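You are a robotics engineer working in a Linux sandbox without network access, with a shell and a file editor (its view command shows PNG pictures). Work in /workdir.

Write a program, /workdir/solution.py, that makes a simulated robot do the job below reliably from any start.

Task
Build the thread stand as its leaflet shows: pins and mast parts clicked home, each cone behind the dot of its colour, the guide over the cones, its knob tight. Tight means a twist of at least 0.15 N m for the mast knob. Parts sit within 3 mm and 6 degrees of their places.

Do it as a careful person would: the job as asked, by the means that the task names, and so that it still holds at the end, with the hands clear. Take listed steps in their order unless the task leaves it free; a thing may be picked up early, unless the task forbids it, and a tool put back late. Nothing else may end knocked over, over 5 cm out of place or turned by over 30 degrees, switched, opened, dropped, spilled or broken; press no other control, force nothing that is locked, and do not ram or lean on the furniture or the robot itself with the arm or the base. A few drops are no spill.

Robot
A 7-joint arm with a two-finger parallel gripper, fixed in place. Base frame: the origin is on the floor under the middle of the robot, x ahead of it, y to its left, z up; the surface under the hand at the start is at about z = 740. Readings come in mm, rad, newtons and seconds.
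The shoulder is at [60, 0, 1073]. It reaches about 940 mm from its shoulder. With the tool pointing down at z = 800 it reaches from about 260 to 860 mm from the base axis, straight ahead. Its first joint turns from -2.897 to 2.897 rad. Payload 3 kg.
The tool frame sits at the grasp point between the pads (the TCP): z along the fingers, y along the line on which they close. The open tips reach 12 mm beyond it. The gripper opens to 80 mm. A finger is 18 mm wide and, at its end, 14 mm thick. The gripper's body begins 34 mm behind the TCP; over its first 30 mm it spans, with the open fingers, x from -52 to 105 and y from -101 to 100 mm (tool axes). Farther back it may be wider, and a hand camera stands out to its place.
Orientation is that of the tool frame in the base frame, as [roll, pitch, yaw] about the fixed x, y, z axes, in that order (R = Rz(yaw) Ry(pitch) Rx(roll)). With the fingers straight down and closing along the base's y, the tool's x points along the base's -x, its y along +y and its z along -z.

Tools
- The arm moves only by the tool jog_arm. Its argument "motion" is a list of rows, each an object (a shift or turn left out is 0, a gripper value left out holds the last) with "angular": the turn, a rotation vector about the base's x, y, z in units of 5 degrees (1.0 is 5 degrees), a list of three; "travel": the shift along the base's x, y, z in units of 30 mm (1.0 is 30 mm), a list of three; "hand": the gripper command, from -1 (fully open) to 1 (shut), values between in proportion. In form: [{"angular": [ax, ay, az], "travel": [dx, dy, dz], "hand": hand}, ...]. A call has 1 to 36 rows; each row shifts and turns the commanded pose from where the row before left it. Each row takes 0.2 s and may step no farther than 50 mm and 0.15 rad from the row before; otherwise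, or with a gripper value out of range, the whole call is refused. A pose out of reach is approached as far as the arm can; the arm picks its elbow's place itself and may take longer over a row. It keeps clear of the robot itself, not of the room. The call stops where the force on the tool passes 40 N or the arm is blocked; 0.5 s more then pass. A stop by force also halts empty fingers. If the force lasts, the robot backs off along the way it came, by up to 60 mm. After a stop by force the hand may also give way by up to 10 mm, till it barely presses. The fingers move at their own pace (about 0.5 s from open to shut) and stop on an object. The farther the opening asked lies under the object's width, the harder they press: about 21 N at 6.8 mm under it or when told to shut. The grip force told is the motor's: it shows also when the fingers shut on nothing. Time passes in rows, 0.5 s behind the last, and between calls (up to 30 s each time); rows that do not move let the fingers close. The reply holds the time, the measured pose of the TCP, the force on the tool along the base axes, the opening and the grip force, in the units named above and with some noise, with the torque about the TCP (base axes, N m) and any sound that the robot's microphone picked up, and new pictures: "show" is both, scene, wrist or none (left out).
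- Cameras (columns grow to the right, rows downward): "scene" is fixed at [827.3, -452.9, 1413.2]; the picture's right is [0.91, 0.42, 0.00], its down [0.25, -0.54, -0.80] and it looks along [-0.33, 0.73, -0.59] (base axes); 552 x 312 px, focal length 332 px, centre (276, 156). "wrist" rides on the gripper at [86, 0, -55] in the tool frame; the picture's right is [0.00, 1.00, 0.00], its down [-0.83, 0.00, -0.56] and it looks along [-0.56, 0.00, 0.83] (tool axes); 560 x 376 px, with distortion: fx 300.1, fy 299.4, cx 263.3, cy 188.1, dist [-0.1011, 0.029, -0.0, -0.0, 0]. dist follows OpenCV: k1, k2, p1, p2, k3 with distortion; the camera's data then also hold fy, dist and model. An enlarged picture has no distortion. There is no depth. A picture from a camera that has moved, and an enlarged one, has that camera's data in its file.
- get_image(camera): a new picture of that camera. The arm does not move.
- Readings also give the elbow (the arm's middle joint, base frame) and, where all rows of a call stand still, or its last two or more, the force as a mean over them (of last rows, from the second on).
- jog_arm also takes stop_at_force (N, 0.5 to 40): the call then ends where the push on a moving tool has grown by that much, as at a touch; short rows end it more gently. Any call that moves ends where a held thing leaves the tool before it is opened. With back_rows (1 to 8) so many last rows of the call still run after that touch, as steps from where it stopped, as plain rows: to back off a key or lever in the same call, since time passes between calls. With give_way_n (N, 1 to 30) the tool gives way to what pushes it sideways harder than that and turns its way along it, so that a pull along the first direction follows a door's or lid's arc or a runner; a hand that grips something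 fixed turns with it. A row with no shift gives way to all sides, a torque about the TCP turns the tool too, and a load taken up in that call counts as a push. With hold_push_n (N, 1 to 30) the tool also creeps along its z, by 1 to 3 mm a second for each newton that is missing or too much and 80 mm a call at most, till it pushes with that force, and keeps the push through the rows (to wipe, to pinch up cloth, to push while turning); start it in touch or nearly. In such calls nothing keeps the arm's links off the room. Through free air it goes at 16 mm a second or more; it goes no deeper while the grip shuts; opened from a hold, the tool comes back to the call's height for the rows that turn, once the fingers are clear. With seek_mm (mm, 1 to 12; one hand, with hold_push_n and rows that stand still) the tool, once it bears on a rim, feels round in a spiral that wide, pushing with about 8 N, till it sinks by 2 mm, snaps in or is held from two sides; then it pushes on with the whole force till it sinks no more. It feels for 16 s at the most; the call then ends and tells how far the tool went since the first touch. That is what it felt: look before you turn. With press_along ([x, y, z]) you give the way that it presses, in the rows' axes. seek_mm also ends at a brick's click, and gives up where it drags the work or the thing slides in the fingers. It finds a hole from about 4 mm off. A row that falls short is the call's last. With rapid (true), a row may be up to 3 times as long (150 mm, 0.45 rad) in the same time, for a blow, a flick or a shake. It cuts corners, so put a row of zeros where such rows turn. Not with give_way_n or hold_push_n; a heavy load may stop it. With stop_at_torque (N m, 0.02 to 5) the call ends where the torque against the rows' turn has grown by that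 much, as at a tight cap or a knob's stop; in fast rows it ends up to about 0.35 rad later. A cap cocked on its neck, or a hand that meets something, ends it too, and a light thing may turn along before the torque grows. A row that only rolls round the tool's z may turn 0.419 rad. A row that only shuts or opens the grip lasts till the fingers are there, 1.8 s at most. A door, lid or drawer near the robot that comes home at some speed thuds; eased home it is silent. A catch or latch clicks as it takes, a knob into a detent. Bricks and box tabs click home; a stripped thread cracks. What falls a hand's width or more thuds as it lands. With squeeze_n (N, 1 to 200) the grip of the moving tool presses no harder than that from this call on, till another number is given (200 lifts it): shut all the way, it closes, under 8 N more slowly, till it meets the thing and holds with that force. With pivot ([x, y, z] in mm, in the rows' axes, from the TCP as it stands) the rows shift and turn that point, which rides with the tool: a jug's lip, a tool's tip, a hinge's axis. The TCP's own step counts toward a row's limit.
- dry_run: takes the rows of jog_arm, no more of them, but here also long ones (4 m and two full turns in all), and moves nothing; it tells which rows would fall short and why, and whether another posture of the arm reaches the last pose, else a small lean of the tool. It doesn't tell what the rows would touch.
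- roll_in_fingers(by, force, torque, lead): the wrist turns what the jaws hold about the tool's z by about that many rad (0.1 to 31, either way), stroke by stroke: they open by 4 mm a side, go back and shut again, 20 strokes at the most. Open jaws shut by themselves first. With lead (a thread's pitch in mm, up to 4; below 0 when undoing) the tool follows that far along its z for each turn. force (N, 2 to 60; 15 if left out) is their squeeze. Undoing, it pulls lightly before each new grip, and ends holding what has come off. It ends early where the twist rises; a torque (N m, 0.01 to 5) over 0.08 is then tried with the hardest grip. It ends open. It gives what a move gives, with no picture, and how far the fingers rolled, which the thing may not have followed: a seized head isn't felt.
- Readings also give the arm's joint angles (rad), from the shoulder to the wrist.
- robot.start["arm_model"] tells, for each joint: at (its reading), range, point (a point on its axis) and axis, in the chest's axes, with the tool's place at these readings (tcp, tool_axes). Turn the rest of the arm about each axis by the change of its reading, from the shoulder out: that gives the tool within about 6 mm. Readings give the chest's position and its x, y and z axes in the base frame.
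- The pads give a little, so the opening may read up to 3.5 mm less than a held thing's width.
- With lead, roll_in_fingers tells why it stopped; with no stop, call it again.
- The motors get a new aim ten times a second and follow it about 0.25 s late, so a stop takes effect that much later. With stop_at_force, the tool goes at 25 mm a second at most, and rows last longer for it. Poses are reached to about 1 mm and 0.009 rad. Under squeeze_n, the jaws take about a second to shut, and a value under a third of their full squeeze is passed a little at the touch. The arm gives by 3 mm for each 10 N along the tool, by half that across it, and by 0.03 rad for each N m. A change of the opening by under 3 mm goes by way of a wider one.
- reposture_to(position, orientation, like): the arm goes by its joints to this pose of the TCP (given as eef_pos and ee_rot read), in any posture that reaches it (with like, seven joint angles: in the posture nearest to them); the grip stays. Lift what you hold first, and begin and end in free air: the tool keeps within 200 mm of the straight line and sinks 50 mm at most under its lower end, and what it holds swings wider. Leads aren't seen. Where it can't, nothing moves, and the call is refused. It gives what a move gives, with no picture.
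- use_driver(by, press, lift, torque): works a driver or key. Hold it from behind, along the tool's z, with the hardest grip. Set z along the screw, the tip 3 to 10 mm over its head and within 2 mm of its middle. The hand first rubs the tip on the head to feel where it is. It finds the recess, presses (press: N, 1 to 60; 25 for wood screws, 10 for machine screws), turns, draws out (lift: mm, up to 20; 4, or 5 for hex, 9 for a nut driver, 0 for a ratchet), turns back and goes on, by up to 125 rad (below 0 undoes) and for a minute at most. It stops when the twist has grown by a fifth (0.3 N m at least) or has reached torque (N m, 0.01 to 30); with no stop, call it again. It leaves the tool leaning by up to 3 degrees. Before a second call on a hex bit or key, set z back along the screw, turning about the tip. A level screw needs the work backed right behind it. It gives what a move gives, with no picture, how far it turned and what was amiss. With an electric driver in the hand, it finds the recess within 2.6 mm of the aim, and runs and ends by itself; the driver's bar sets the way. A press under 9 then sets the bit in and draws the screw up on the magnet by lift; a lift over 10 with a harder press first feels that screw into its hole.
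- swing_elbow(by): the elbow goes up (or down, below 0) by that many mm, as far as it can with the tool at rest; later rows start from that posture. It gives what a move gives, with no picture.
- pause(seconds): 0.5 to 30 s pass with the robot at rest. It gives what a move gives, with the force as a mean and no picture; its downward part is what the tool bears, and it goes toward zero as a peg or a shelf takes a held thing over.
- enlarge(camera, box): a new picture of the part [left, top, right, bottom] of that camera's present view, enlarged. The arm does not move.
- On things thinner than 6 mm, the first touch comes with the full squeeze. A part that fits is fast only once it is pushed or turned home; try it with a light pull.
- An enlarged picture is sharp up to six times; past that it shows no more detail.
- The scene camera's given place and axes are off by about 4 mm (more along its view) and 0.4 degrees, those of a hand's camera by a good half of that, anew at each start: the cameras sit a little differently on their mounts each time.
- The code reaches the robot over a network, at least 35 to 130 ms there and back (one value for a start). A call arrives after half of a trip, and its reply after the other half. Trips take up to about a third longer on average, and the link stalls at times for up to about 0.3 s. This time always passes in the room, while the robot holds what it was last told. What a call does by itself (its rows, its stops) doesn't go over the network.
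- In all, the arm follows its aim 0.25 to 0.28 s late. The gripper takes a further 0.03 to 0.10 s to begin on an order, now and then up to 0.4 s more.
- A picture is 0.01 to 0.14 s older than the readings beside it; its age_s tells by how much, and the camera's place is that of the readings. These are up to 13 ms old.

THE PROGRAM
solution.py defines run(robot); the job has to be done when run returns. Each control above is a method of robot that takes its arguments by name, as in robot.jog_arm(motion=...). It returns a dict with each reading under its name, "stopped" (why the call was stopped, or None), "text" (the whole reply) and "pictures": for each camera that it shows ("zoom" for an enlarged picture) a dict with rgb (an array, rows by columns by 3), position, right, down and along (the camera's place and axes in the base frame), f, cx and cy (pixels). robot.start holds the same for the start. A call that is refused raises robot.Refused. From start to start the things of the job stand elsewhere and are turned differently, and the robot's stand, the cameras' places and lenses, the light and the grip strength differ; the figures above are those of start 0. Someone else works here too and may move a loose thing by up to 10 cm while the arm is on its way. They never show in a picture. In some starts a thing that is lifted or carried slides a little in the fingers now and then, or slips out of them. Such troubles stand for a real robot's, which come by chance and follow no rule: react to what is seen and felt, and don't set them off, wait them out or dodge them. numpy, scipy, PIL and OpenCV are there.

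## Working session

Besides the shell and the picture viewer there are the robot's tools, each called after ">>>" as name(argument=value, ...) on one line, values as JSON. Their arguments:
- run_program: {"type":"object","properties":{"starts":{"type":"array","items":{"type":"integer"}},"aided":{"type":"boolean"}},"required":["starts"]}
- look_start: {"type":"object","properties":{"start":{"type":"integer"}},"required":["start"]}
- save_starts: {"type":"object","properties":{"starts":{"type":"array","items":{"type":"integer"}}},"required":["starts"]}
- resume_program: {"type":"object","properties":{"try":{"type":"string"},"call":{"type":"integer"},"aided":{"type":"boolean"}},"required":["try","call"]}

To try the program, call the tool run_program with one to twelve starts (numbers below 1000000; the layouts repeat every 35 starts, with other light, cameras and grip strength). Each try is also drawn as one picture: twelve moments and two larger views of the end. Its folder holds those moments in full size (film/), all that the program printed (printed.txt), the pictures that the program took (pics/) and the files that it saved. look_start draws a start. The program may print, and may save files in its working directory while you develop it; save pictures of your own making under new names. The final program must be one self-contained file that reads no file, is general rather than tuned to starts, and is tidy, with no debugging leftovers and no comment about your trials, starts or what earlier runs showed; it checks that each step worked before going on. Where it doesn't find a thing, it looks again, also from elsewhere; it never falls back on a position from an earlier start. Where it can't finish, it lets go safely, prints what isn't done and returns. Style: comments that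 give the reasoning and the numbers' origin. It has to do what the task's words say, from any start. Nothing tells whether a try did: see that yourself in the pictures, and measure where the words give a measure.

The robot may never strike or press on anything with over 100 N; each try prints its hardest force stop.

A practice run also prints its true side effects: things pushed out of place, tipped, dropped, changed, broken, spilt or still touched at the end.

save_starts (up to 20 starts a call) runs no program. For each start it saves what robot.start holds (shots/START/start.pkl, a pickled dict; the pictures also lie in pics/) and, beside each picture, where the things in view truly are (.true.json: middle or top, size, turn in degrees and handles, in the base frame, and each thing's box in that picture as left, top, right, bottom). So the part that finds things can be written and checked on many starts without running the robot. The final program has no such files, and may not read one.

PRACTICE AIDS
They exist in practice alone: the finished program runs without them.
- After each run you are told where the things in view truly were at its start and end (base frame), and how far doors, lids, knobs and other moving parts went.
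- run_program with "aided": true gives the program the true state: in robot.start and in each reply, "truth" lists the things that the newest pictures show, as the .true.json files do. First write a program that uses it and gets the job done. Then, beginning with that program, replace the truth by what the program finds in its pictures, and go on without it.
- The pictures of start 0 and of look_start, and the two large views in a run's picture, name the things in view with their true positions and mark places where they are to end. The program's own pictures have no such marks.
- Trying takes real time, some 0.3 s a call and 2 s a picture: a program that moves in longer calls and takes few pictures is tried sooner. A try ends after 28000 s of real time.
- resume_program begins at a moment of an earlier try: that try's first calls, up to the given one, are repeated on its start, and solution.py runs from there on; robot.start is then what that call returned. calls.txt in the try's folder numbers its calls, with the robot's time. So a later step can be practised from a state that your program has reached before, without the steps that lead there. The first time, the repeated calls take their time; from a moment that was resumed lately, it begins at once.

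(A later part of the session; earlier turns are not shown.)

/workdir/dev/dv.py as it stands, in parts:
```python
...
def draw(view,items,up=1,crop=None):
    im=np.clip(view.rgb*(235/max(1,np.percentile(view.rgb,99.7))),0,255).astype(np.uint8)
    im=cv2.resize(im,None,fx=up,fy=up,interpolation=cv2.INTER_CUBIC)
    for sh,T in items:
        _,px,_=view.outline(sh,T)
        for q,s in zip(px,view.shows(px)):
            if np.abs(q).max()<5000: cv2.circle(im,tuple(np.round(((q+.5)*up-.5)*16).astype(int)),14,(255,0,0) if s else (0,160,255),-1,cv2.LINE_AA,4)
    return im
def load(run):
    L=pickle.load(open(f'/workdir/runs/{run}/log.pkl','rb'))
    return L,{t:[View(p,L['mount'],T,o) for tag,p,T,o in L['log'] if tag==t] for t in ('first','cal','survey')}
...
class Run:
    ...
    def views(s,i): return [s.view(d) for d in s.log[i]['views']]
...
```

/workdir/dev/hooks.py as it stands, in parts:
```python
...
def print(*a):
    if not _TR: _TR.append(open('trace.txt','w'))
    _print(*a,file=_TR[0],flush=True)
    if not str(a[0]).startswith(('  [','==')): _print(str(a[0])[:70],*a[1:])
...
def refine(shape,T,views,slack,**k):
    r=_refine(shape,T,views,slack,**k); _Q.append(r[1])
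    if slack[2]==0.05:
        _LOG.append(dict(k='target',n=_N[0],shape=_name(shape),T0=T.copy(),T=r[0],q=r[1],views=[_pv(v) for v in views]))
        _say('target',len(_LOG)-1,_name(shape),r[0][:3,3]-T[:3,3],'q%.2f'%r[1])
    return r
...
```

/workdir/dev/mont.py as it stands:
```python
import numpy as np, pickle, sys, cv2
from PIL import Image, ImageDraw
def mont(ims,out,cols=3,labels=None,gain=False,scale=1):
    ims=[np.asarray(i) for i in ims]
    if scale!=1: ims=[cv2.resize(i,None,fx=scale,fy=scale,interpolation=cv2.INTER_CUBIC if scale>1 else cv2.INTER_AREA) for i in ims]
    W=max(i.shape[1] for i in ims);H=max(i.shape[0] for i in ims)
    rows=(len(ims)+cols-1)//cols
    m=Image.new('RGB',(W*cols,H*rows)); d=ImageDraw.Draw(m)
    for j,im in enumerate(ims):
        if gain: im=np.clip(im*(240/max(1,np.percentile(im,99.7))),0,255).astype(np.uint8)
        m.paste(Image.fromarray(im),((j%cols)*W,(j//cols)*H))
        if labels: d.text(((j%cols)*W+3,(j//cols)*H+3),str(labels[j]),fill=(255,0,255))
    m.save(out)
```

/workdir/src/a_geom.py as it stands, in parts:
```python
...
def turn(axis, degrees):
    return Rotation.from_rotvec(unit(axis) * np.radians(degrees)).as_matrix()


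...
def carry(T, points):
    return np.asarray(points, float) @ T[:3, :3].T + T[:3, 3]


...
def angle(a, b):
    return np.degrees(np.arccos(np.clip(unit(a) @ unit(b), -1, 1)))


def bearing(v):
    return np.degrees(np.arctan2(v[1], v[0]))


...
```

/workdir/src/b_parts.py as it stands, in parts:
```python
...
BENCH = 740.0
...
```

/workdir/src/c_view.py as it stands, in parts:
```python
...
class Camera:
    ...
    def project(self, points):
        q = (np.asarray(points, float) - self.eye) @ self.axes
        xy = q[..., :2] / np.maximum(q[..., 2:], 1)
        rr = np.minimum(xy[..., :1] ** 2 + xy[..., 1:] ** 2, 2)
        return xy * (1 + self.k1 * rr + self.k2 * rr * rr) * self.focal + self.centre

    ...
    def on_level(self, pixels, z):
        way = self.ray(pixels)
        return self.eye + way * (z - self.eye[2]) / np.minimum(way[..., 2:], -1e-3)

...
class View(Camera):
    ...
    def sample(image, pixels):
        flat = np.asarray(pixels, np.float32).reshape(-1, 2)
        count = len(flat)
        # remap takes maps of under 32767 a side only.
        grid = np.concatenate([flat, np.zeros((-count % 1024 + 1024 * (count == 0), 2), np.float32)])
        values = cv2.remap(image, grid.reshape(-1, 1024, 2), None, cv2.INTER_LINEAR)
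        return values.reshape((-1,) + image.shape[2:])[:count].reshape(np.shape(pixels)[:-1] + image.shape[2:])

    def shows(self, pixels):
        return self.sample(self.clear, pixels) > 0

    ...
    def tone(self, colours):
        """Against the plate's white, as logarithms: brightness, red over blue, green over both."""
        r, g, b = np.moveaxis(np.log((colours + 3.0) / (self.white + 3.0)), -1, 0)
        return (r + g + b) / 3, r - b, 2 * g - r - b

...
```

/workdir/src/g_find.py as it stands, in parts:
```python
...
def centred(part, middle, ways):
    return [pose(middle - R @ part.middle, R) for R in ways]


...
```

```bash
cd /workdir && sed -n 290,540p src/k_job.py; cat dev/hooks.py dev/dv.py dev/build.py dev/sub.py
```

```text
        turns = [guide.T @ pose(axes=turn(Z, by)) for by in np.arange(-15, 15.1, 0.5)]
        fits = [refine(GUIDE, T, [view], (2, 2, 0.5, 1, 1, 2))
                for _, T in search(GUIDE, turns, lattice(range(-3, 4), range(-3, 4), [0.0]), [view], blur=0.8)]
        T, quality = max(fits, key=lambda fit: fit[1], default=(None, 0))
        if quality < CONVINCING:
            raise Trouble("it doesn't show on the mast")
        return wrap(bearing(T[:3, 0]) - bearing(bench.plate.T[:3, 0]))

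    def square_guide(self, guide, knob):
        """The knob may drag the guide round in its play. If so, slacken it, turn the guide back and tighten again."""
        arm, bench = self.arm, self.bench

        def reach_for(T, part):
            bench.travel(backed(T, 40), part.width + 14)
            arm.settle(backed(T, 40))
            arm.move(T, step=8, stop_at_force=6)
            arm.settle(T)

        def turn_knob(action):
            reach_for(pose(carry(knob.T, KNOB.grip), tool_axes(bearing(knob.middle - SHOULDER) + 45)), KNOB)
            done = action()
            arm.move(shifted(arm.T, 40 * Z), step=15)
            return done

        # A knob that was slackened in a try that went wrong is tightened before anything else.
        if self.slack:
            self.slack = not turn_knob(arm.tighten)
            return False
        skew = self.skew(guide)
        if abs(skew) < 4:   # of the 6 allowed
            return True
        self.slack = True
        turn_knob(lambda: arm.roll(by=-2))
        # The fingers take the guide's arm between the knob and the bar.
        hold = min((pose((0, -30, 13.5), tool_axes(spin)) for spin in (90, 270)),
                   key=lambda hold: abs(wrist_roll(guide.T @ hold) - 45))
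        reach_for(guide.T @ pose(axes=turn(Z, skew)) @ hold, GUIDE)
        arm.grip(0)
        arm.follow([guide.T @ pose(axes=turn(Z, 1.5)) @ hold], step=4, stop_at_torque=0.3)
        arm.grip(GUIDE.width + 10)
        arm.move(shifted(arm.T, 45 * Z), step=15)
        return False

    # The whole job

    def recover(self, part):
        """After trouble: rise, and if the part has gone, find it."""
        arm, bench = self.arm, self.bench
        arm.at_rest = False
        arm.rest()
        if bench.load and arm.empty:
            part, bench.load, bench.last_seen = bench.load.shape, None, arm.place
        if not bench.load:
            arm.grip(max(arm.opening, part.width + 10))
        if arm.place[2] < BENCH + 300:
            arm.follow([shifted(arm.T, 35 * Z)], step=10)
        arm.unwind()
        if not bench.load:
            bench.hunt(part)

    def persist(self, part, attempt, times):
        """Repeat an attempt, recovering from each trouble, until it tells that it is done."""
        shaken = False
        for _ in range(times):
            try:
                if shaken:
                    shaken = False
                    self.recover(part)
                if attempt():
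                    return True
            except self.troubles as trouble:
                print(f"{part.name}: {trouble}")
                shaken = True
        return False

    def set_aside(self, seat, *context):
        """Put the load down where it is better placed for its seat."""
        load = self.bench.load
        self.put_down(self.stopovers(Thing(load.shape, self.arm.T @ load.T), seat, *context))

    def fit(self, step):
        """Get a part onto its seat, by way of a stopover if it can't be taken straight there."""
        bench, misses, cornered = self.bench, 0, False

        def attempt():
            nonlocal misses, cornered
            if step.thing in bench.built:
                return True
            if not bench.load:
                thing, seat, grasp = self.choose(step)
                misses, cornered = 0, seat is None
                self.fetch(thing, seat, grasp)
                if seat and seat is not step.seat:
                    self.put_down([seat])
                    return False
            if cornered or misses >= 3 or self.release_plan(step.seat) is None:
                misses = 0
                self.set_aside(step.seat)
                return False
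            if misses == 2:
                bench.find_stand()
            misses += 1
            self.seat_load(step, misses - 1)
            return True

        self.avoid = []
        if not self.persist(step.part, attempt, 14):
            raise Trouble(f"the {step.part.name} could not be seated")

    def outlook(self, part):
        """The seat of the last part of a kind, and what will stand about when its turn comes."""
        bench = self.bench
        last = max(k for k, step in enumerate(self.steps) if step.part is part)
        later = [step.part for step in self.steps[last + 1:]]
        return self.steps[last].seat, (bench.floors + bench.fixed + [step.thing for step in self.steps[:last]]
                                       + [thing for thing in bench.loose if thing.shape in later])

    def clear_the_way(self, part):
        """Move those parts of a kind to a free place that the growing stand would fence in by their turn."""
        bench = self.bench

        def attempt():
            seat, by_then = self.outlook(part)
            if bench.load:
                self.set_aside(seat, 4, by_then)
                return False
            for thing in bench.loose:
                if thing.shape is part and not self.plan(thing, seat, 4, by_then) and self.plan(thing, None):
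                    for stop in self.stopovers(thing, seat, 4, by_then):
                        grasp = self.plan(thing, stop)
                        if grasp:
                            self.fetch(thing, stop, grasp)
                            self.put_down([stop])
                            return False
            return True

        self.avoid = []
        if not self.persist(part, attempt, part.count + 4) and bench.load:
            raise Trouble(f"the {part.name} could not be put down")

    def drags(self, thing, seat, by_then):
        """Shifts over free and level ground that bring a part nearer, to where the fingers can take it."""
        part, others = thing.shape, self.bench.things(but=thing)
        inward = bearing(SHOULDER - thing.middle)
        for length, by in lattice(range(20, 161, 20), (0, -20, 20, -40, 40, -60, 60, -80, 80)):
            drag = turn(Z, inward + by) @ X * length
            swept = carry(thing.T, part.hull) + np.linspace(0, 1, 12)[1:, None, None] * drag + 4 * Z
            if (not np.ptp(ground(swept, self.bench.floors)) and min(other.distance(swept).min() for other in others) > 3
                    and self.plan(Thing(part, shifted(thing.T, drag)), seat, 4, by_then)):
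                yield drag

    def rake_in(self, part):
        """Draw those parts of a kind in that the fingers can't reach well, with a pin put into their bore.

        The last pin serves for this, its rack being out of the hand's way then; it stays in the hand for its own step.
        """
        arm, bench = self.arm, self.bench

        def rake(thing, seat, by_then):
            bore = Seat(thing, 5 * Z, part.height - 5)
            if next(self.drags(thing, seat, by_then), None) is None:
                return False
            if not bench.load:
                options = ((pin, bore, self.plan(pin, bore)) for pin in bench.loose if pin.shape is PIN)
                option = next((option for option in options if option[2]), None)
                if not option:
                    return False
                bench.inspect(thing)
                self.fetch(*option)
            drags = self.drags(thing, seat, by_then)
            end = self.line_up(bore)
            skin, others = hand_skin(arm.opening), bench.things(but=thing)
            drag = next((drag for drag in drags if all(room(T, skin, others) >= 0 and reachable(T)
                                                       for T in between(end, shifted(end, drag), 10))), None)
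            if drag is None:
                raise Trouble("the hand has no room to draw it in")
            if arm.follow([end], step=6, stop_at_force=3) and self.above(bore) > bore.depth - 4:
                raise Trouble("the pin doesn't go into its bore")
            arm.follow([shifted(arm.T, drag)], step=6, stop_at_force=4)
            thing.T = shifted(thing.T, (arm.place - end[:3, 3]) * (1, 1, 0))
            arm.move(shifted(arm.T, Z * (part.height + 15)), step=8)
            return True

        def attempt():
            seat, by_then = self.outlook(part)
            return not any(rake(thing, seat, by_then) for thing in list(bench.loose)
                           if thing.shape is part and thing.T[2, 2] > 0.99 and not self.plan(thing, seat, 0, by_then)
                           and not self.plan(thing, None, 0, by_then, awkward=True))

        self.persist(part, attempt, 4)

    def leaflet(self):
        """The leaflet's steps in its order. The depths were measured by touch and in pictures."""
        plate = self.bench.plate
        pins = [Step(PIN, Seat(plate, (x, 0, -17.3), 17.3, push=14)) for x in PIN_PLACES]
        mast = Step(MAST, Seat(plate, (0, MAST_ROW, -18), 18, push=16))
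        extension = Step(EXTENSION, Seat(mast.thing, 114 * Z, 20, push=16))
        return [*pins,
                *[Step(HOLDER, Seat(pin.thing, 17.3 * Z, 105.7, fall=90)) for pin in pins],
                *[Step(CONE, Seat(pin.thing, 21.5 * Z, 101.5, fall=36), dot) for dot, pin in enumerate(pins)],
                *[Step(CAP, Seat(pin.thing, 96.5 * Z, 26.5, fall=3)) for pin in pins],
                mast, extension,
                Step(GUIDE, Seat(extension.thing, 94.3 * Z, 19.7, push=6)),
                Step(KNOB, Seat(extension.thing, 108.3 * Z, 5.7, push=4))]

    def build(self):
        self.bench.survey()
        self.steps = self.leaflet()
        for part in HOLDER, CONE, CAP, GUIDE, KNOB:
            self.clear_the_way(part)
        for step in self.steps[:3]:
            self.fit(step)
        for part in HOLDER, CAP:
            self.rake_in(part)
        for step in self.steps[3:]:
            self.fit(step)
        if not self.persist(GUIDE, lambda: self.square_guide(*[step.thing for step in self.steps[-2:]]), 8):
            raise Trouble("the knob is not tight" if self.slack else "the guide is not seen square over the cones")

    def withdraw(self):
        """Put down whatever is still held, and lift the hand clear."""
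        arm, bench = self.arm, self.bench
        if bench.load:
            part, upright = bench.load.shape, np.eye(3)
            stops = [Seat(bench.board, place, 0, fall=6) for place in bench.free_places(part, upright, bench.things()[2:])]
            if not self.persist(part, lambda: not bench.load or self.put_down(stops), 3):
                # Where it is, then: down until it touches something.
                arm.follow([shifted(arm.T, -250 * Z)], step=8, stop_at_force=3)
                arm.grip(part.width + 10)
        arm.follow([shifted(arm.T, 60 * Z)], step=15)


def run(robot):
    job = Job(robot)
    try:
        job.build()
        print("The thread stand is built.")
    except job.troubles as trouble:
        left = [step.part.name for step in job.steps if step.thing not in job.bench.built]
        print(f"Not done: {trouble}." + (f" Still to be fitted: {', '.join(left)}." if left else ""))
    job.withdraw()
# ---- development logging ----
import pickle, time as _time, traceback
_print=print; _TR=[]
def print(*a):
    if not _TR: _TR.append(open('trace.txt','w'))
    _print(*a,file=_TR[0],flush=True)
    if not str(a[0]).startswith(('  [','==')): _print(str(a[0])[:70],*a[1:])
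_LOG=[]; _PICS={}; _JOB=[None]
np.set_printoptions(precision=1,suppress=True,linewidth=200)
def _pv(v):
    k=id(v.picture)
    if k not in _PICS:
        p=dict(v.picture); p['rgb']=cv2.imencode('.png',np.ascontiguousarray(v.rgb))[1]
        _PICS[k]=(len(_PICS),p,cv2.imencode('.png',v.clear)[1],v.picture)
    return dict(pic=_PICS[k][0],eye=v.eye,axes=v.axes,white=v.white,screen=[_pt(t) for t in v.screen])
def _name(sh):
    for n in 'PIN HOLDER CONE CAP MAST EXTENSION GUIDE KNOB PLATE BOARD LEAFLET PIN_RACK MAST_RACK'.split():
        if globals()[n] is sh: return n
    return sh.boxes[0]
def _pt(t): return (_name(t.shape),t.T.copy(),t.doubt,t.hue)
def _say(*a): print('  [%d %.0fs]'%(_N[0],_JOB[0].arm.reply['time']),*a)
def _rel(p): return carry(np.linalg.inv(_JOB[0].bench.frame),p)
_VERB=False; _TRUTH=[]; _JOINTS=[]; CPU_LIMIT=900
def _true(shape,middle):
    if not _TRUTH: return None
    key={'pin':'pin','cone holder':'holder','cone':'thread cone','cap':'cap','black mast':'black mast','mast extension':'extension','guide':'guide','knob':'knob'}[shape.name]
    c=[t for n,tr in _TRUTH[-2:][::-1] if n>=_N[0]-1 for t in tr if key in t['name']]
    if not c: return None
    t=min(c,key=lambda t:round(np.linalg.norm(t['centre']-middle)/3))
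    return t if np.linalg.norm(t['centre']-middle)<40 else None
_N=[0]; _Q=[0]
_refine=refine
def refine(shape,T,views,slack,**k):
    r=_refine(shape,T,views,slack,**k); _Q.append(r[1])
    if slack[2]==0.05:
        _LOG.append(dict(k='target',n=_N[0],shape=_name(shape),T0=T.copy(),T=r[0],q=r[1],views=[_pv(v) for v in views]))
        _say('target',len(_LOG)-1,_name(shape),r[0][:3,3]-T[:3,3],'q%.2f'%r[1])
    return r
_locate=locate
_QUIET=[0]
def locate(thing,views,*a,**k):
    T,q=_locate(thing,views,*a,**k)
    if _QUIET[0]: _QUIET.append(q); return T,q
    _LOG.append(dict(k='locate',n=_N[0],shape=_name(thing.shape),T0=thing.T.copy(),T=T,q=q,views=[_pv(v) for v in views]))
    _say('locate',len(_LOG)-1,_name(thing.shape),len(views),'q%.2f'%q,_rel(T[:3,3]),'d',T[:3,3]-thing.T[:3,3],'tilt %.1f'%angle(T[:3,2],Z),*_vs(thing.shape,T,np.eye(3)))
    return T,q
def _vs(shape,T,R):
    m=carry(T,shape.middle); t=_true(shape,m); _LOG[-1]['true']=t
    return () if t is None else ('TRUE',(t['centre']-m)@R,t['tilt'])
_held=held
def held(load,tool,views):
    _Q[:]=[0]; T=_held(load,tool,views)
    _LOG.append(dict(k='held',n=_N[0],shape=_name(load.shape),T0=load.T.copy(),T=T,tool=tool.copy(),q=list(_Q),views=[_pv(v) for v in views]))
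    _say('held',len(_LOG)-1,'q%d/%d'%(100*_Q[1],100*max(_Q)),*(('NONE',) if T is None else ('foot',T[:3,3],'d',T[:3,3]-load.T[:3,3],'turn %.1f'%angle(T[:3,2],load.T[:3,2]))),'w%.1f'%_JOB[0].arm.opening,*_vs(load.shape,tool@(load.T if T is None else T),tool[:3,:3]))
    return T
_discover=discover
def discover(part,views,spots,floors,known,count,toppled=False,phantoms=()):
    t=_time.time(); kn=[_pt(x) for x in known]; _QUIET[:]=[1]; r=_discover(part,views,spots,floors,known,count,toppled,phantoms); qs=sorted(_QUIET[1:])[::-1][:count+3]; _QUIET[:]=[0]
    if count>0:
        _LOG.append(dict(k='discover',n=_N[0],shape=_name(part),views=[_pv(v) for v in views],spots=spots,floors=[_pt(x) for x in floors],known=kn,count=count,toppled=toppled,found=[_pt(x) for x in r]))
        _say('discover',len(_LOG)-1,part.name,toppled,'%d/%d'%(len(r),count),[(*_rel(x.middle).round().astype(int).tolist(),round(angle(x.T[:3,2],Z))) for x in r],[round(100*q) for q in qs],'%.0fs'%(_time.time()-t))
    return r
_plan_grasp=plan_grasp
def plan_grasp(thing,seat,floors,others,roll,avoid=(),least=0.0,awkward=False):
    t=_time.time(); r=_plan_grasp(thing,seat,floors,others,roll,avoid,least,awkward)
    if r and _DROP['step']<0 and thing.doubt and seat and seat.on.shape is not HOLDER and seat.on.shape is not BOARD: return r
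    _LOG.append(dict(k='plan',n=_N[0],thing=_pt(thing),seat=seat and (_pt(seat.on),seat.offset,seat.depth,seat.push,seat.fall),floors=[_pt(x) for x in floors],others=[_pt(x) for x in others],roll=roll,r=r and (r.T,r.opening),least=least,awkward=awkward))
    _say('plan',len(_LOG)-1,thing.shape.name,least,'AWK' if awkward else '',seat and _name(seat.on.shape),*(('NONE',) if not r else ('roll %.0f tilt %.0f side %.0f pitch %.0f open %.0f'%(wrist_roll(r.T),angle(r.T[:3,2],-Z),90-angle(r.T[:3,1],Z),r.way[1],r.opening),)),'%.1fs'%(_time.time()-t))
    return r
_press=Arm.press
def _p(self,force,**k):
    _press(self,force,**k); L=_JOB[0].bench.load
    _say('press',force,k,'snap' if self.snapped else '','foot',_rel((self.T@L.T if L else self.T)[:3,3]),'F',np.array(self.reply['wrist_force']),self.reply['stopped'] or '')
Arm.press=_p
class _Robot:
    def __init__(s,r): s._r=r; s.start=r.start; s.Refused=r.Refused
    def __getattr__(s,n):
        f=getattr(s._r,n)
        def g(**k):
            r=f(**k); _N[0]+=1
            t=r.get('text','')
            if r.get('truth') and n in ('enlarge','get_image'): _TRUTH.append((_N[0],r['truth']))
            if 'joint angles' in r: _JOINTS.append((_N[0],r['eef_pos'],r['ee_rot'],r['joint angles']))
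            if n in ('swing_elbow','reposture_to') and _VERB: _say(n,'%.1fs'%(r['time']-_JOB[0].arm.reply['time']),np.array(r['eef_pos'])-_JOB[0].arm.place,np.round(_JOINTS[-2][3],2).tolist(),np.round(r['joint angles'],2).tolist())
            if 'out of reach' in t: _say('SHORT',t[t.find('out of reach')+48:].split('\n')[0][:150],np.round(r['joint angles'],2).tolist())
            if _time.process_time()>CPU_LIMIT: raise RuntimeError('dev cpu limit')
            if r.get('stopped') or 'heard' in t or n=='roll_in_fingers':
                _say('!',n,r.get('stopped'),t[t.find('heard'):][:60].split('\n')[0] if 'heard' in t else '','at',np.array(r.get('eef_pos',[])),'F',np.array(r.get('wrist_force',[])),'w',r.get('grip_width'),r.get('fingers rolled',''))
            return r
        return g
_init=Job.__init__
def _i(self,robot): _init(self,robot); _JOB[0]=self
Job.__init__=_i
_fit=Job.fit
def _f(self,step):
    _DROP['step']=self.steps.index(step)
    print('==',_DROP['step'],step.part.name,step.dot,'cpu %.0f'%_time.process_time()); r=_fit(self,step)
    if STOP_AFTER and len(self.bench.built)>=STOP_AFTER: raise Trouble('dev stop')
    return r
_skew=Job.skew
def _s(self,g):
    r=_skew(self,g); _say('skew %.1f'%r,'q%.2f'%max(_Q[-4:]),[(t['yaw'],t['tilt']) for n,x in _TRUTH[-1:] for t in x if 'guide' in t['name']]); return r
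Job.skew=_s
_DROP={'step':-1,'done':set(),'armed':False}
DROPS=()
_line_up=Job.line_up
def _l(self,seat):
    _DROP['armed']=_DROP['step'] in DROPS and _DROP['step'] not in _DROP['done']
    return _line_up(self,seat)
Job.line_up=_l
_jog=Arm.jog
def _j(self,rows,**k):
    if _DROP['armed'] and len(rows)>2:
        _DROP['armed']=False; _DROP['done'].add(_DROP['step'])
        rng=np.random.default_rng(int(abs(self.place).sum()*100))
        n=int(rng.integers(1,max(2,int(len(rows)*DROP_SHARE))))
        _jog(self,rows[:n],**k)
        _jog(self,[{'hand':1-(self.opening+8)/40}]); _jog(self,[{'hand':1}])
        _say('DEV DROP row',n,'of',len(rows),_rel(self.place))
        self.reply=dict(self.reply,stopped='the held thing left the tool'); return self.reply
    return _jog(self,rows,**k)
Arm.jog=_j
DROP_SHARE=0.8
Job.fit=_f
STOP_AFTER=0
_run=run
def run(robot):
    try: _run(_Robot(robot))
    except Exception: print('CRASH',traceback.format_exc())
    j=_JOB[0]
    pickle.dump(dict(joints=_JOINTS,truth=_TRUTH,frame=j.bench.frame,log=_LOG,pics={i:(p,c) for i,p,c,_ in _PICS.values()},mount=j.arm.mount,plate=j.bench.plate and j.bench.plate.T,things=[_pt(t) for t in j.bench.things()]),open('log.pkl','wb'))
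import sys,pickle,glob,json,time; sys.path.insert(0,'/workdir/dev')
import os
os.system("rm -f /workdir/pics/a.png")
from mont import mont
for f in sorted(glob.glob('/workdir/src/[a-y]*.py')): exec(compile(open(f).read(),f,'exec'))
np.set_printoptions(precision=2,suppress=True,linewidth=170)
def uv(u,v,z): return np.array([(u+v)*.70711,(v-u)*.70711,z])
def touv(p): return np.round([(p[0]-p[1])*.70711,(p[0]+p[1])*.70711,p[2]],2)
def toolpose(r): return pose(r['eef_pos'],Rotation.from_euler('xyz',r['ee_rot']).as_matrix())
def draw(view,items,up=1,crop=None):
    im=np.clip(view.rgb*(235/max(1,np.percentile(view.rgb,99.7))),0,255).astype(np.uint8)
    im=cv2.resize(im,None,fx=up,fy=up,interpolation=cv2.INTER_CUBIC)
    for sh,T in items:
        _,px,_=view.outline(sh,T)
        for q,s in zip(px,view.shows(px)):
            if np.abs(q).max()<5000: cv2.circle(im,tuple(np.round(((q+.5)*up-.5)*16).astype(int)),14,(255,0,0) if s else (0,160,255),-1,cv2.LINE_AA,4)
    return im
def load(run):
    L=pickle.load(open(f'/workdir/runs/{run}/log.pkl','rb'))
    return L,{t:[View(p,L['mount'],T,o) for tag,p,T,o in L['log'] if tag==t] for t in ('first','cal','survey')}
STARTS=(2,4,5,7,9,10,11,13,15,16,17,19)
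def truth(s):
    out={}
    for f in glob.glob(f'/workdir/shots/{s%35}/pics/*.true.json'):
        for t in json.load(open(f))['things']: out[(t['name'],tuple(t['centre']))]=t
    return list(out.values())
def prep(s,run='011'):
    L,V=load(f'{run}_start{s}'); P=L['plate']
    extra=[v for v in V['survey']+V['first'] if v.shows(v.project(carry(P,PLATE.creases[:,:3]))).mean()>.8]
    m,P=calibrate(V['cal']+extra,P)
    views=V['survey']+V['first']
    white=colours(carry(P,lattice(np.arange(-120,121,20),[25],[0])),views)
    for v in views+V['cal']: v.remount(m); v.white=white
    return P,views,V['cal']
def ut(t):
    n,T,d,h=t; th=Thing(globals()[n] if isinstance(n,str) else Shape(boxes=[n],edged=False),T,d); th.hue=h; return th
class Run:
    def __init__(s,name):
        s.__dict__.update(pickle.load(open(glob.glob(f'/workdir/runs/{name}/log.pkl')[0],'rb')))
    def view(s,d):
        p,c=s.pics[d['pic']]; p=dict(p); p['rgb']=cv2.imdecode(p['rgb'],1)
        v=View(p,np.zeros(6)); v.eye,v.axes,v.white=d['eye'],d['axes'],d['white']; v.clear=cv2.imdecode(c,0); v.screen=[ut(t) for t in d['screen']]
        return v
    def views(s,i): return [s.view(d) for d in s.log[i]['views']]
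    def ims(s,i,up=1):
        e=s.log[i]; sh=globals()[e['shape']]
        if e['k']=='discover': return [draw(v,[(sh,t[1]) for t in e['found']],up) for v in s.views(i)]
        T=e['T'] if e['T'] is not None else e['T0']
        if e['k']=='held': T=e['tool']@T
        return [draw(v,[(sh,T)],up) for v in s.views(i)]
def show(name,idx,cols=3,scale=1):
    R=Run(name); ims=[];lab=[]
    for i in idx:
        x=R.ims(i); ims+=x; lab+=['%d %s %s'%(i,R.log[i]['k'],'NONE' if R.log[i].get('T',0) is None else '')]*len(x)
    mont(ims,'/workdir/pics/a.png',cols,lab,scale=scale)
def useat(s): on,off,depth,push,fall=s; S=Seat(ut(on),off[:3,3],depth,push,fall); return S
import glob,sys
src=''.join(open(f).read() for f in sorted(glob.glob('/workdir/src/[a-y]*.py')))
head=open('/workdir/src/0_head.txt').read() if glob.glob('/workdir/src/0_head.txt') else ''
for extra in sys.argv[1:]: src+='\n\n'+open(extra).read()
open('/workdir/solution.py','w').write(head+src.rstrip()+'\n')
def sub(f,a,b):
    f='/workdir/src/'+f if '/' not in f else f
    s=open(f).read(); assert s.count(a)==1,(f,a,s.count(a)); open(f,'w').write(s.replace(a,b))
def cut(f,a,b,new):
    f='/workdir/src/'+f if '/' not in f else f
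    s=open(f).read(); i=s.index(a); j=s.index(b,i+1) if b else len(s); open(f,'w').write(s[:i]+new+s[j:])
```

```bash
cd /workdir && cat /tmp/r2.py; cat /tmp/la.py; cat dev/mont.py; ls runs | tail -30
```

```text
def run(robot):
    robot=_Robot(robot); j=Job(robot); b=j.bench; arm=j.arm
    rng=np.random.default_rng(int(abs(arm.place).sum()*10))
    try:
        b.survey(); j.steps=j.leaflet()
        for step in j.steps[:4]+[j.steps[17],j.steps[16]]:
            try:
                seat=step.seat if step.part is PIN else j.steps[16].seat
                thing,seat,grasp=j.choose(Step(step.part,seat)); j.fetch(thing,seat,grasp)
                end=shifted(j.release_plan(seat),Z*(seat.depth+30))
                way=[arm.T]+route(arm.T,end,b.skin(None),b.things()); P=[T for A,B in zip(way,way[1:]) for T in between(A,B,15)]
                n=int(rng.integers(2,len(P))); keep=[T for T in way[1:-1] if any(np.allclose(T,U) for U in P[:n])]
                arm.move(*keep,P[n]); arm.grip(arm.opening+3); b.load=None; at=arm.place; arm.grip(60); arm.move(shifted(arm.T,40*Z))
                centre=np.r_[at[:2],BOARD_TOP+30]; views=[]
                for dip in (80,56,56):
                    b.go_see(centre[None],310,dip,[centre-v.eye for v in views]); views.append(arm.look())
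                _LOG.append(dict(k='discover',n=_N[0],shape=_name(step.part),views=[_pv(v) for v in views],spots=b.spots(centre,190),floors=[_pt(x) for x in b.floors],known=[_pt(x) for x in b.things()],count=1,toppled=True,found=[],at=at))
                _say('sample',len(_LOG)-1,step.part.name,_rel(at))
            except j.troubles as t:
                print('trouble',t); b.load=None; arm.grip(60); arm.follow([shifted(arm.T,40*Z)])
        views=b.overview(dip=72)
        _LOG.append(dict(k='discover',n=_N[0],shape='PIN',views=[_pv(v) for v in views],spots=b.spots(),floors=[_pt(x) for x in b.floors],known=[_pt(x) for x in b.things()],count=4,toppled=True,found=[],at=None))
        # wrist roll-over in free air
        h=bearing(b.frame[:3,3]-SHOULDER); p=SHOULDER*(1,1,0)+turn(Z,h)@X*400+Z*1130
        arm.move(shifted(arm.T,Z*max(0,1130-arm.place[2])),pose(p,tool_axes(h)))
        for hh,l in ((0,30),(0,50),(0,62),(40,60),(80,40),(0,62),(-40,55),(0,0)):
            r=arm.follow([pose(p,turn(Z,h+hh)@tool_axes(-hh+150*(hh==0 and l==62),0)@np.eye(3)) if l==0 else pose(p,turn(Z,h+hh)@turn(Y,-l)@tool_axes(-hh+100))])
            _say('probe',hh,l,r,reachable(arm.T),np.round(arm.reply['joint angles'],2).tolist())
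        arm.unwind(); _say('unwound',arm.place,np.round(arm.reply['joint angles'],2).tolist())
    except Exception: print('CRASH',traceback.format_exc())
    pickle.dump(dict(joints=_JOINTS,truth=_TRUTH,frame=j.bench.frame,log=_LOG,pics={i:(p,c) for i,p,c,_ in _PICS.values()},mount=j.arm.mount,plate=j.bench.plate and j.bench.plate.T,things=[_pt(t) for t in j.bench.things()]),open('log.pkl','wb'))
exec(open('/workdir/dev/dv.py').read())
class FA:
    T=pose((500,0,1100),FINGERS_DOWN); opening=80
def job_from(name):
    R=Run(name); e=[e for e in R.log if e['k']=='plan' and e['thing'][0]=='PIN'][0]
    j=Job.__new__(Job); j.arm=FA(); j.bench=b=Bench(j.arm); j.avoid=[]; j.troubles=(Trouble,)
    b.frame=R.frame; fl=[ut(t) for t in e['floors']]; b.floors=fl; b.board,b.plate=fl[1],fl[2]
    fl[1].T=pose(fl[1].T[:3,3]*(1,1,0)+Z*BOARD_TOP,turn(Z,bearing(fl[1].T[:3,0])))
    for t in [ut(e['thing'])]+[ut(t) for t in e['others']]:
        if t.shape in PARTS: b.loose.append(t)
        elif t.shape not in (PLATE,BOARD,PIN_RACK,MAST_RACK) and abs(t.shape.low[0]+212)<1: t.doubt=3; b.fixed.append(t)
    j.steps=j.leaflet(); return j
if __name__=='__main__':
  for name in sys.argv[1:]:
    j=job_from(name); b=j.bench; t0=time.time(); rel=lambda p:carry(np.linalg.inv(b.frame),p).round()
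    print(name,len(b.loose),len(b.floors),len(b.fixed))
    for part in HOLDER,CAP:
        seat,by=j.outlook(part)
        for t in b.loose:
            if t.shape is part and not j.plan(t,seat,0,by):
                print('  ',part.name,rel(t.middle),'now',bool(j.plan(t,None)),'awk',bool(j.plan(t,None,4,by,awkward=True)),'%.0fs'%(time.time()-t0))
                bore=Seat(t,5*Z,part.height-5)
                ds=list(itertools.islice(j.drags(t,seat,by),5)); print('   drags',[rel(t.middle+d)[:2] for d in ds],'%.0fs'%(time.time()-t0))
                for pin in b.loose:
                    if pin.shape is PIN:
                        g=j.plan(pin,bore)
                        if g:
                            L=Thing(PIN,np.linalg.inv(g.T)@pin.T); T=plan_release(L,bore,b.things()+b.bounds(),0)[1]
                            print('   pin',rel(pin.middle),g.way,'roll %.0f room %.1f d %.0f'%(wrist_roll(T),room(T,hand_skin(9),b.things()),np.linalg.norm(wrist_point(T)-SHOULDER)),[round(min(room(U,hand_skin(9),b.things(but=t)) for U in between(T,shifted(T,d),10))) for d in ds],'seat',bool(plan_release(L,j.steps[0].seat,b.things(),0)),'%.0fs'%(time.time()-t0),flush=True)
                        else: print('   pin',rel(pin.middle),None)
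import numpy as np, pickle, sys, cv2
from PIL import Image, ImageDraw
def mont(ims,out,cols=3,labels=None,gain=False,scale=1):
    ims=[np.asarray(i) for i in ims]
    if scale!=1: ims=[cv2.resize(i,None,fx=scale,fy=scale,interpolation=cv2.INTER_CUBIC if scale>1 else cv2.INTER_AREA) for i in ims]
    W=max(i.shape[1] for i in ims);H=max(i.shape[0] for i in ims)
    rows=(len(ims)+cols-1)//cols
    m=Image.new('RGB',(W*cols,H*rows)); d=ImageDraw.Draw(m)
    for j,im in enumerate(ims):
        if gain: im=np.clip(im*(240/max(1,np.percentile(im,99.7))),0,255).astype(np.uint8)
        m.paste(Image.fromarray(im),((j%cols)*W,(j//cols)*H))
        if labels: d.text(((j%cols)*W+3,(j//cols)*H+3),str(labels[j]),fill=(255,0,255))
    m.save(out)
014_start4
014_start5
014_start6
014_start7
014_start8
014_start9
015_start0
015_start10
015_start11
015_start12
015_start2
015_start4
015_start8
015_start9
016_start9
017_start9
018_start0
018_start10
018_start11
018_start12
018_start13
018_start14
018_start4
018_start8
019_start15
019_start16
019_start17
019_start18
020_start15
020_start18
```

```bash
cd /workdir && export OMP_NUM_THREADS=1 && cat > /tmp/s1.py <<'E'
exec(open('/workdir/dev/dv.py').read())
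ims=[];lab=[]
for r,i in (('15',20),('15',25),('16',19),('16',34),('16',29),('15',35)):
    R=Run('019_start'+r)
    vs=R.views(i)
    ims+=[draw(v,[]) for v in vs[:2]]; lab+=['%s:%d'%(r,i)]*2
mont(ims,'/workdir/pics/a.png',3,lab)
E
python3 /tmp/s1.py
```

```text
(no output)
```

View /workdir/pics/a.png

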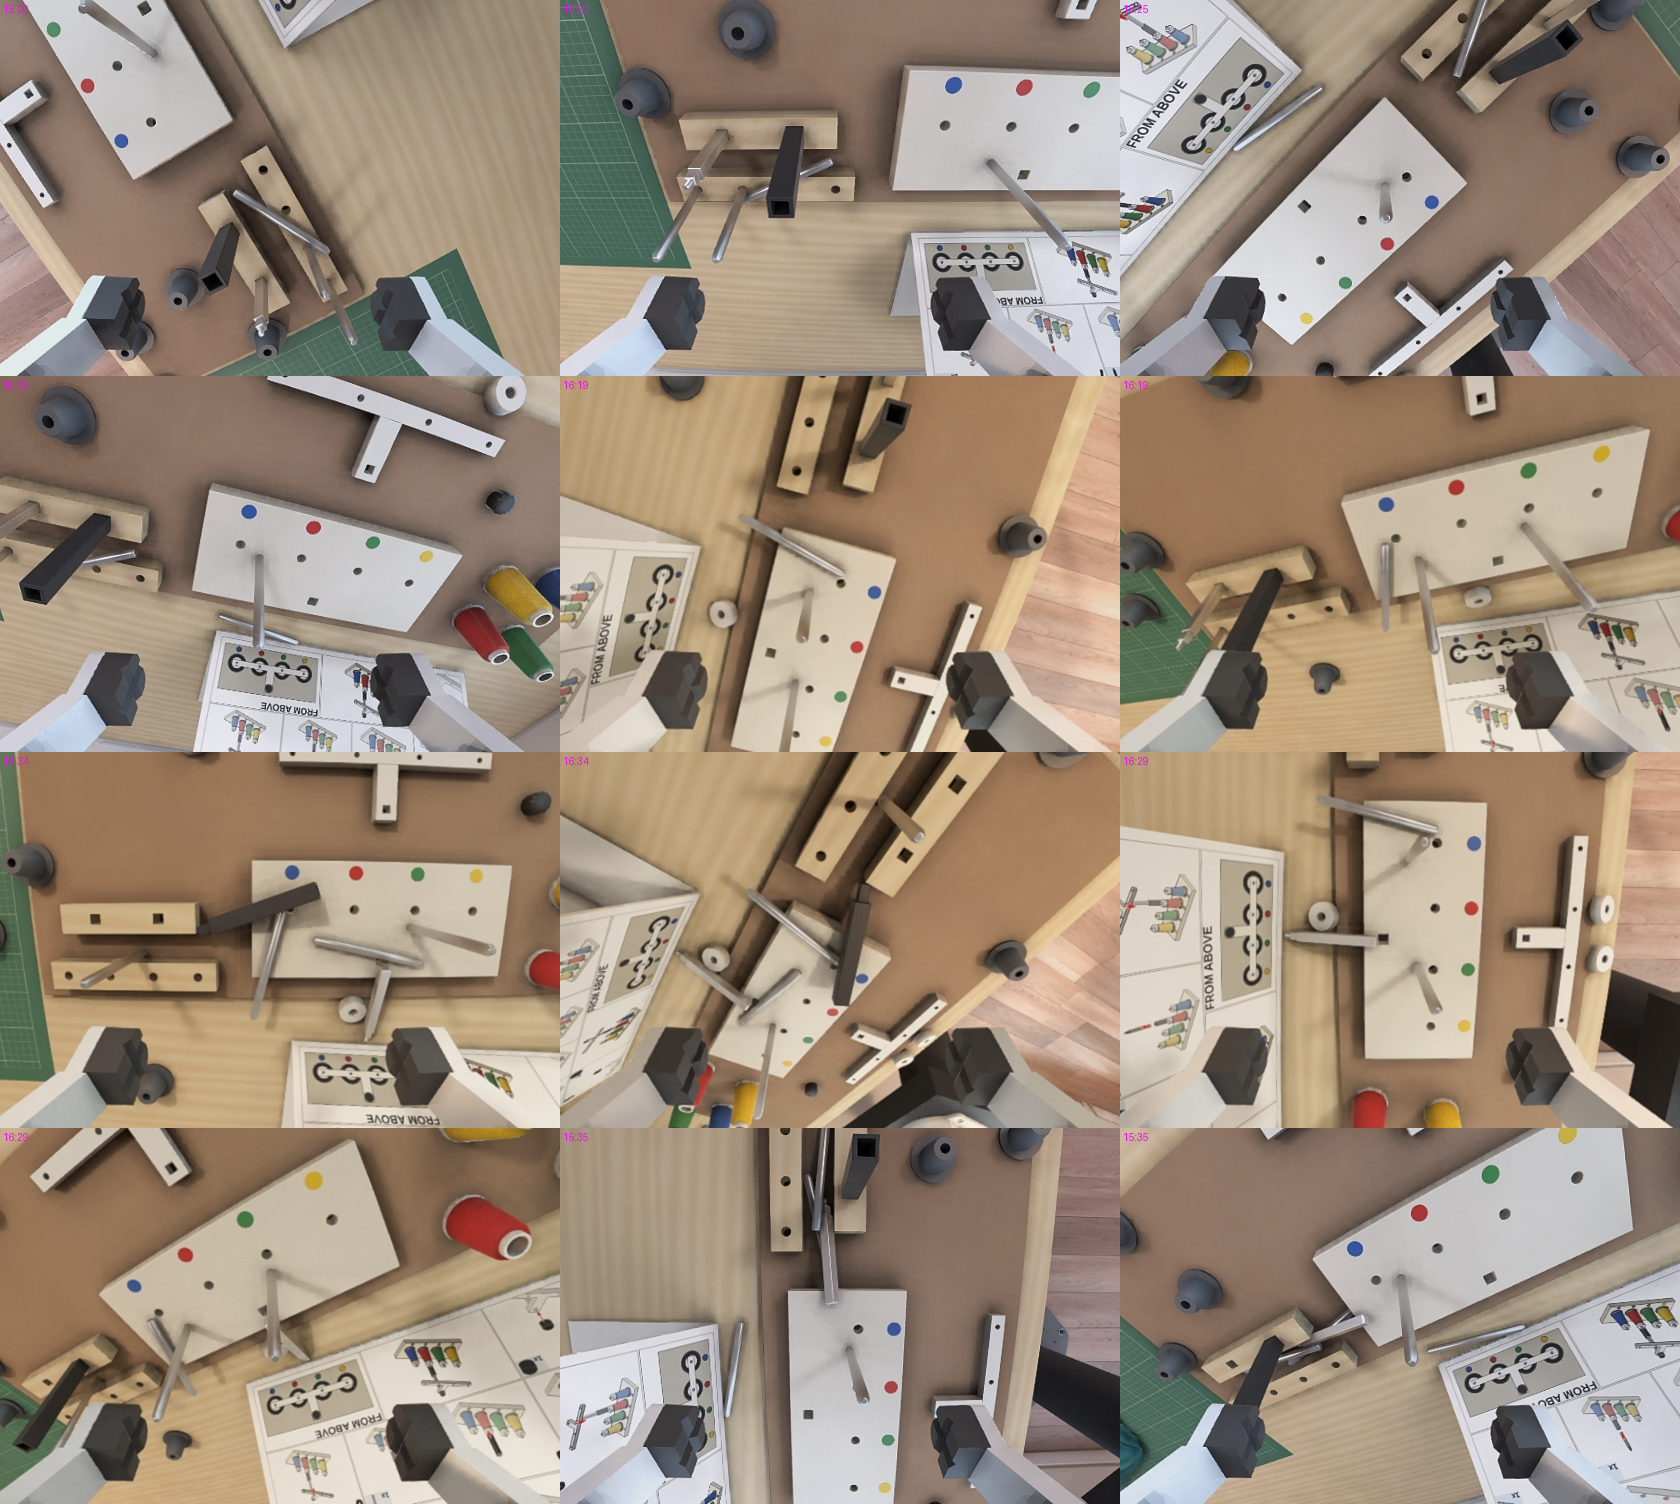

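```bash
cd /workdir && export OMP_NUM_THREADS=1 && cat > /tmp/s2.py <<'E'
exec(open('/workdir/dev/dv.py').read())
# label lying steel by the end pixels in the first view (montage coordinates -> view coordinates)
S=[('019_start15',20,'PIN',0,(236,193),(328,251),20+9+4.5),('019_start15',25,'PIN',0,(1236-1120,150),(1320-1120,88),4.5),
('019_start16',19,'PIN',0,(742-560,517-376),(843-560,575-376),32+4.5),('019_start16',34,'PIN',0,(315,941-752),(422,964-752),32+4.5),
('019_start16',29,'EXTENSION',0,(1377-1120,942-752),(1287-1120,936-752),32+5),('019_start15',35,'EXTENSION',0,(832-560,1303-1128),(822-560,1200-1128),32+6)]
out=[]
for r,i,sh,k,a,b,z in S:
    R=Run(r); vs=R.views(i); part=globals()[sh]
    A,B=[vs[k].on_level(np.array(p,float),BENCH+z) for p in (a,b)]
    best=None
    for w in (B-A,A-B):
        T=centred(part,(A+B)/2,[turn(Z,bearing(w)+90)@turn(X,90)])[0]
        for v in vs: v.screen=[]
        T,q=refine(part,T,vs,(6,6,6,10,10,10),reach=(4,3,2,1.2,.7,.5))
        if not best or q>best[1]: best=T,q
    T,q=best; out.append((r,i,sh,T))
    print(r,i,sh,'q%.2f'%q,carry(np.linalg.inv(R.frame),carry(T,part.middle)).round(),'tilt %.0f'%angle(T[:3,2],Z))
    for v in vs:
        px=v.project(carry(T,part.core)); px=px[v.shows(px)]
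        if len(px)<5: continue
        l,rd,g=v.tone(v.sample(cv2.GaussianBlur(v.rgb.astype(np.float32),(0,0),.8),px))
        print('    light',np.percentile(l,[10,50,90]),'red',np.percentile(rd,[10,50,90]),'green',np.percentile(g,[10,50,90]))
pickle.dump(out,open('/tmp/lying.pkl','wb'))
R=Run('018_start4')
for i,e in enumerate(R.log):
    if i>=60 and i<72: print(i,e['k'],e.get('shape'),e.get('toppled'),e.get('q') if e['k']=='locate' else '',len(e.get('views',[])))
E
python3 /tmp/s2.py
```

```text
019_start15 20 PIN q0.57 [257.  66.  -1.] tilt 90
    light [-0.57 -0.49 -0.3 ] red [-0.07 -0.02 -0.  ] green [-0.06 -0.05 -0.03]
    light [-1.48 -0.75 -0.4 ] red [-0.03 -0.01  0.16] green [-0.1  -0.05 -0.  ]
    light [-0.68 -0.34 -0.07] red [-0.14 -0.01  0.06] green [-0.06 -0.03 -0.  ]
019_start15 25 PIN q0.52 [ 39. 144. -31.] tilt 91
    light [-0.47 -0.29 -0.02] red [-0.12 -0.07  0.03] green [-0.05 -0.03 -0.  ]
    light [-0.53 -0.26 -0.04] red [-0.12 -0.05  0.05] green [-0.04 -0.02 -0.  ]
    light [-0.47 -0.33 -0.14] red [-0.09  0.01  0.04] green [-0.03 -0.02 -0.02]
019_start16 19 PIN q0.60 [128.  63.  -3.] tilt 89
    light [-0.29 -0.14  0.06] red [-0.06 -0.03 -0.  ] green [-0.04 -0.02 -0.01]
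    light [-0.35 -0.31 -0.23] red [-0.06 -0.02  0.04] green [-0.04 -0.03 -0.01]
    light [-0.34 -0.3  -0.08] red [-0.1  -0.05  0.04] green [-0.03 -0.02  0.  ]
019_start16 34 PIN q0.54 [18. 48. -3.] tilt 88
    light [-0.32 -0.18  0.01] red [-0.12 -0.03  0.01] green [-0.02 -0.01 -0.01]
    light [-0.44 -0.32 -0.21] red [-0.05 -0.01  0.03] green [-0.02 -0.01 -0.  ]
    light [-0.51 -0.41 -0.15] red [-0.05 -0.01  0.02] green [-0.03 -0.02 -0.01]
019_start16 29 EXTENSION q0.30 [  3. 110.  -4.] tilt 89
    light [-0.47 -0.17 -0.15] red [-0.04 -0.03  0.05] green [-0.01 -0.    0.03]
    light [-0.58 -0.4  -0.23] red [-0.    0.07  0.28] green [-0.    0.01  0.09]
    light [-0.74 -0.29 -0.15] red [-0.02 -0.    0.19] green [-0.03  0.    0.06]
019_start15 35 EXTENSION q0.34 [176.  34.   2.] tilt 88
    light [-0.64 -0.39 -0.32] red [-0.02  0.02  0.04] green [-0.05 -0.04 -0.03]
    light [-1.27 -0.45 -0.14] red [-0.04  0.02  0.22] green [-0.07 -0.04 -0.01]
    light [-1.27 -0.35 -0.29] red [-0.01  0.03  0.16] green [-0.06 -0.04 -0.01]
60 plan None None  0
61 held PIN None  1
62 discover PIN False  3
63 discover PIN True  3
64 plan None None  0
65 plan None None  0
66 plan None None  0
67 plan None None  0
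68 locate PIN None 0.6199983958378864 1
69 locate PIN None 0.5708881456922498 1
70 locate PIN None 0.5540604391820323 2
71 plan None None  0
```

```bash
cd /workdir && export OMP_NUM_THREADS=1 && cat > /tmp/s3.py <<'E'
exec(open('/workdir/dev/dv.py').read())
out=pickle.load(open('/tmp/lying.pkl','rb')); ims=[]
for r,i,sh,T in out[3:]:
    R=Run(r); part=globals()[sh]
    for v in R.views(i):
        c=v.project(carry(T,part.middle)).astype(int)*3
        for items in ([],[(part,T)]):
            im=np.pad(draw(v,items,3),((200,200),(200,200),(0,0)))
            ims.append(im[c[1]+200-190:c[1]+200+190,c[0]+200-190:c[0]+200+190])
mont(ims,'/workdir/pics/a.png',6,scale=.75)
E
python3 /tmp/s3.py
```

```text
(no output)
```

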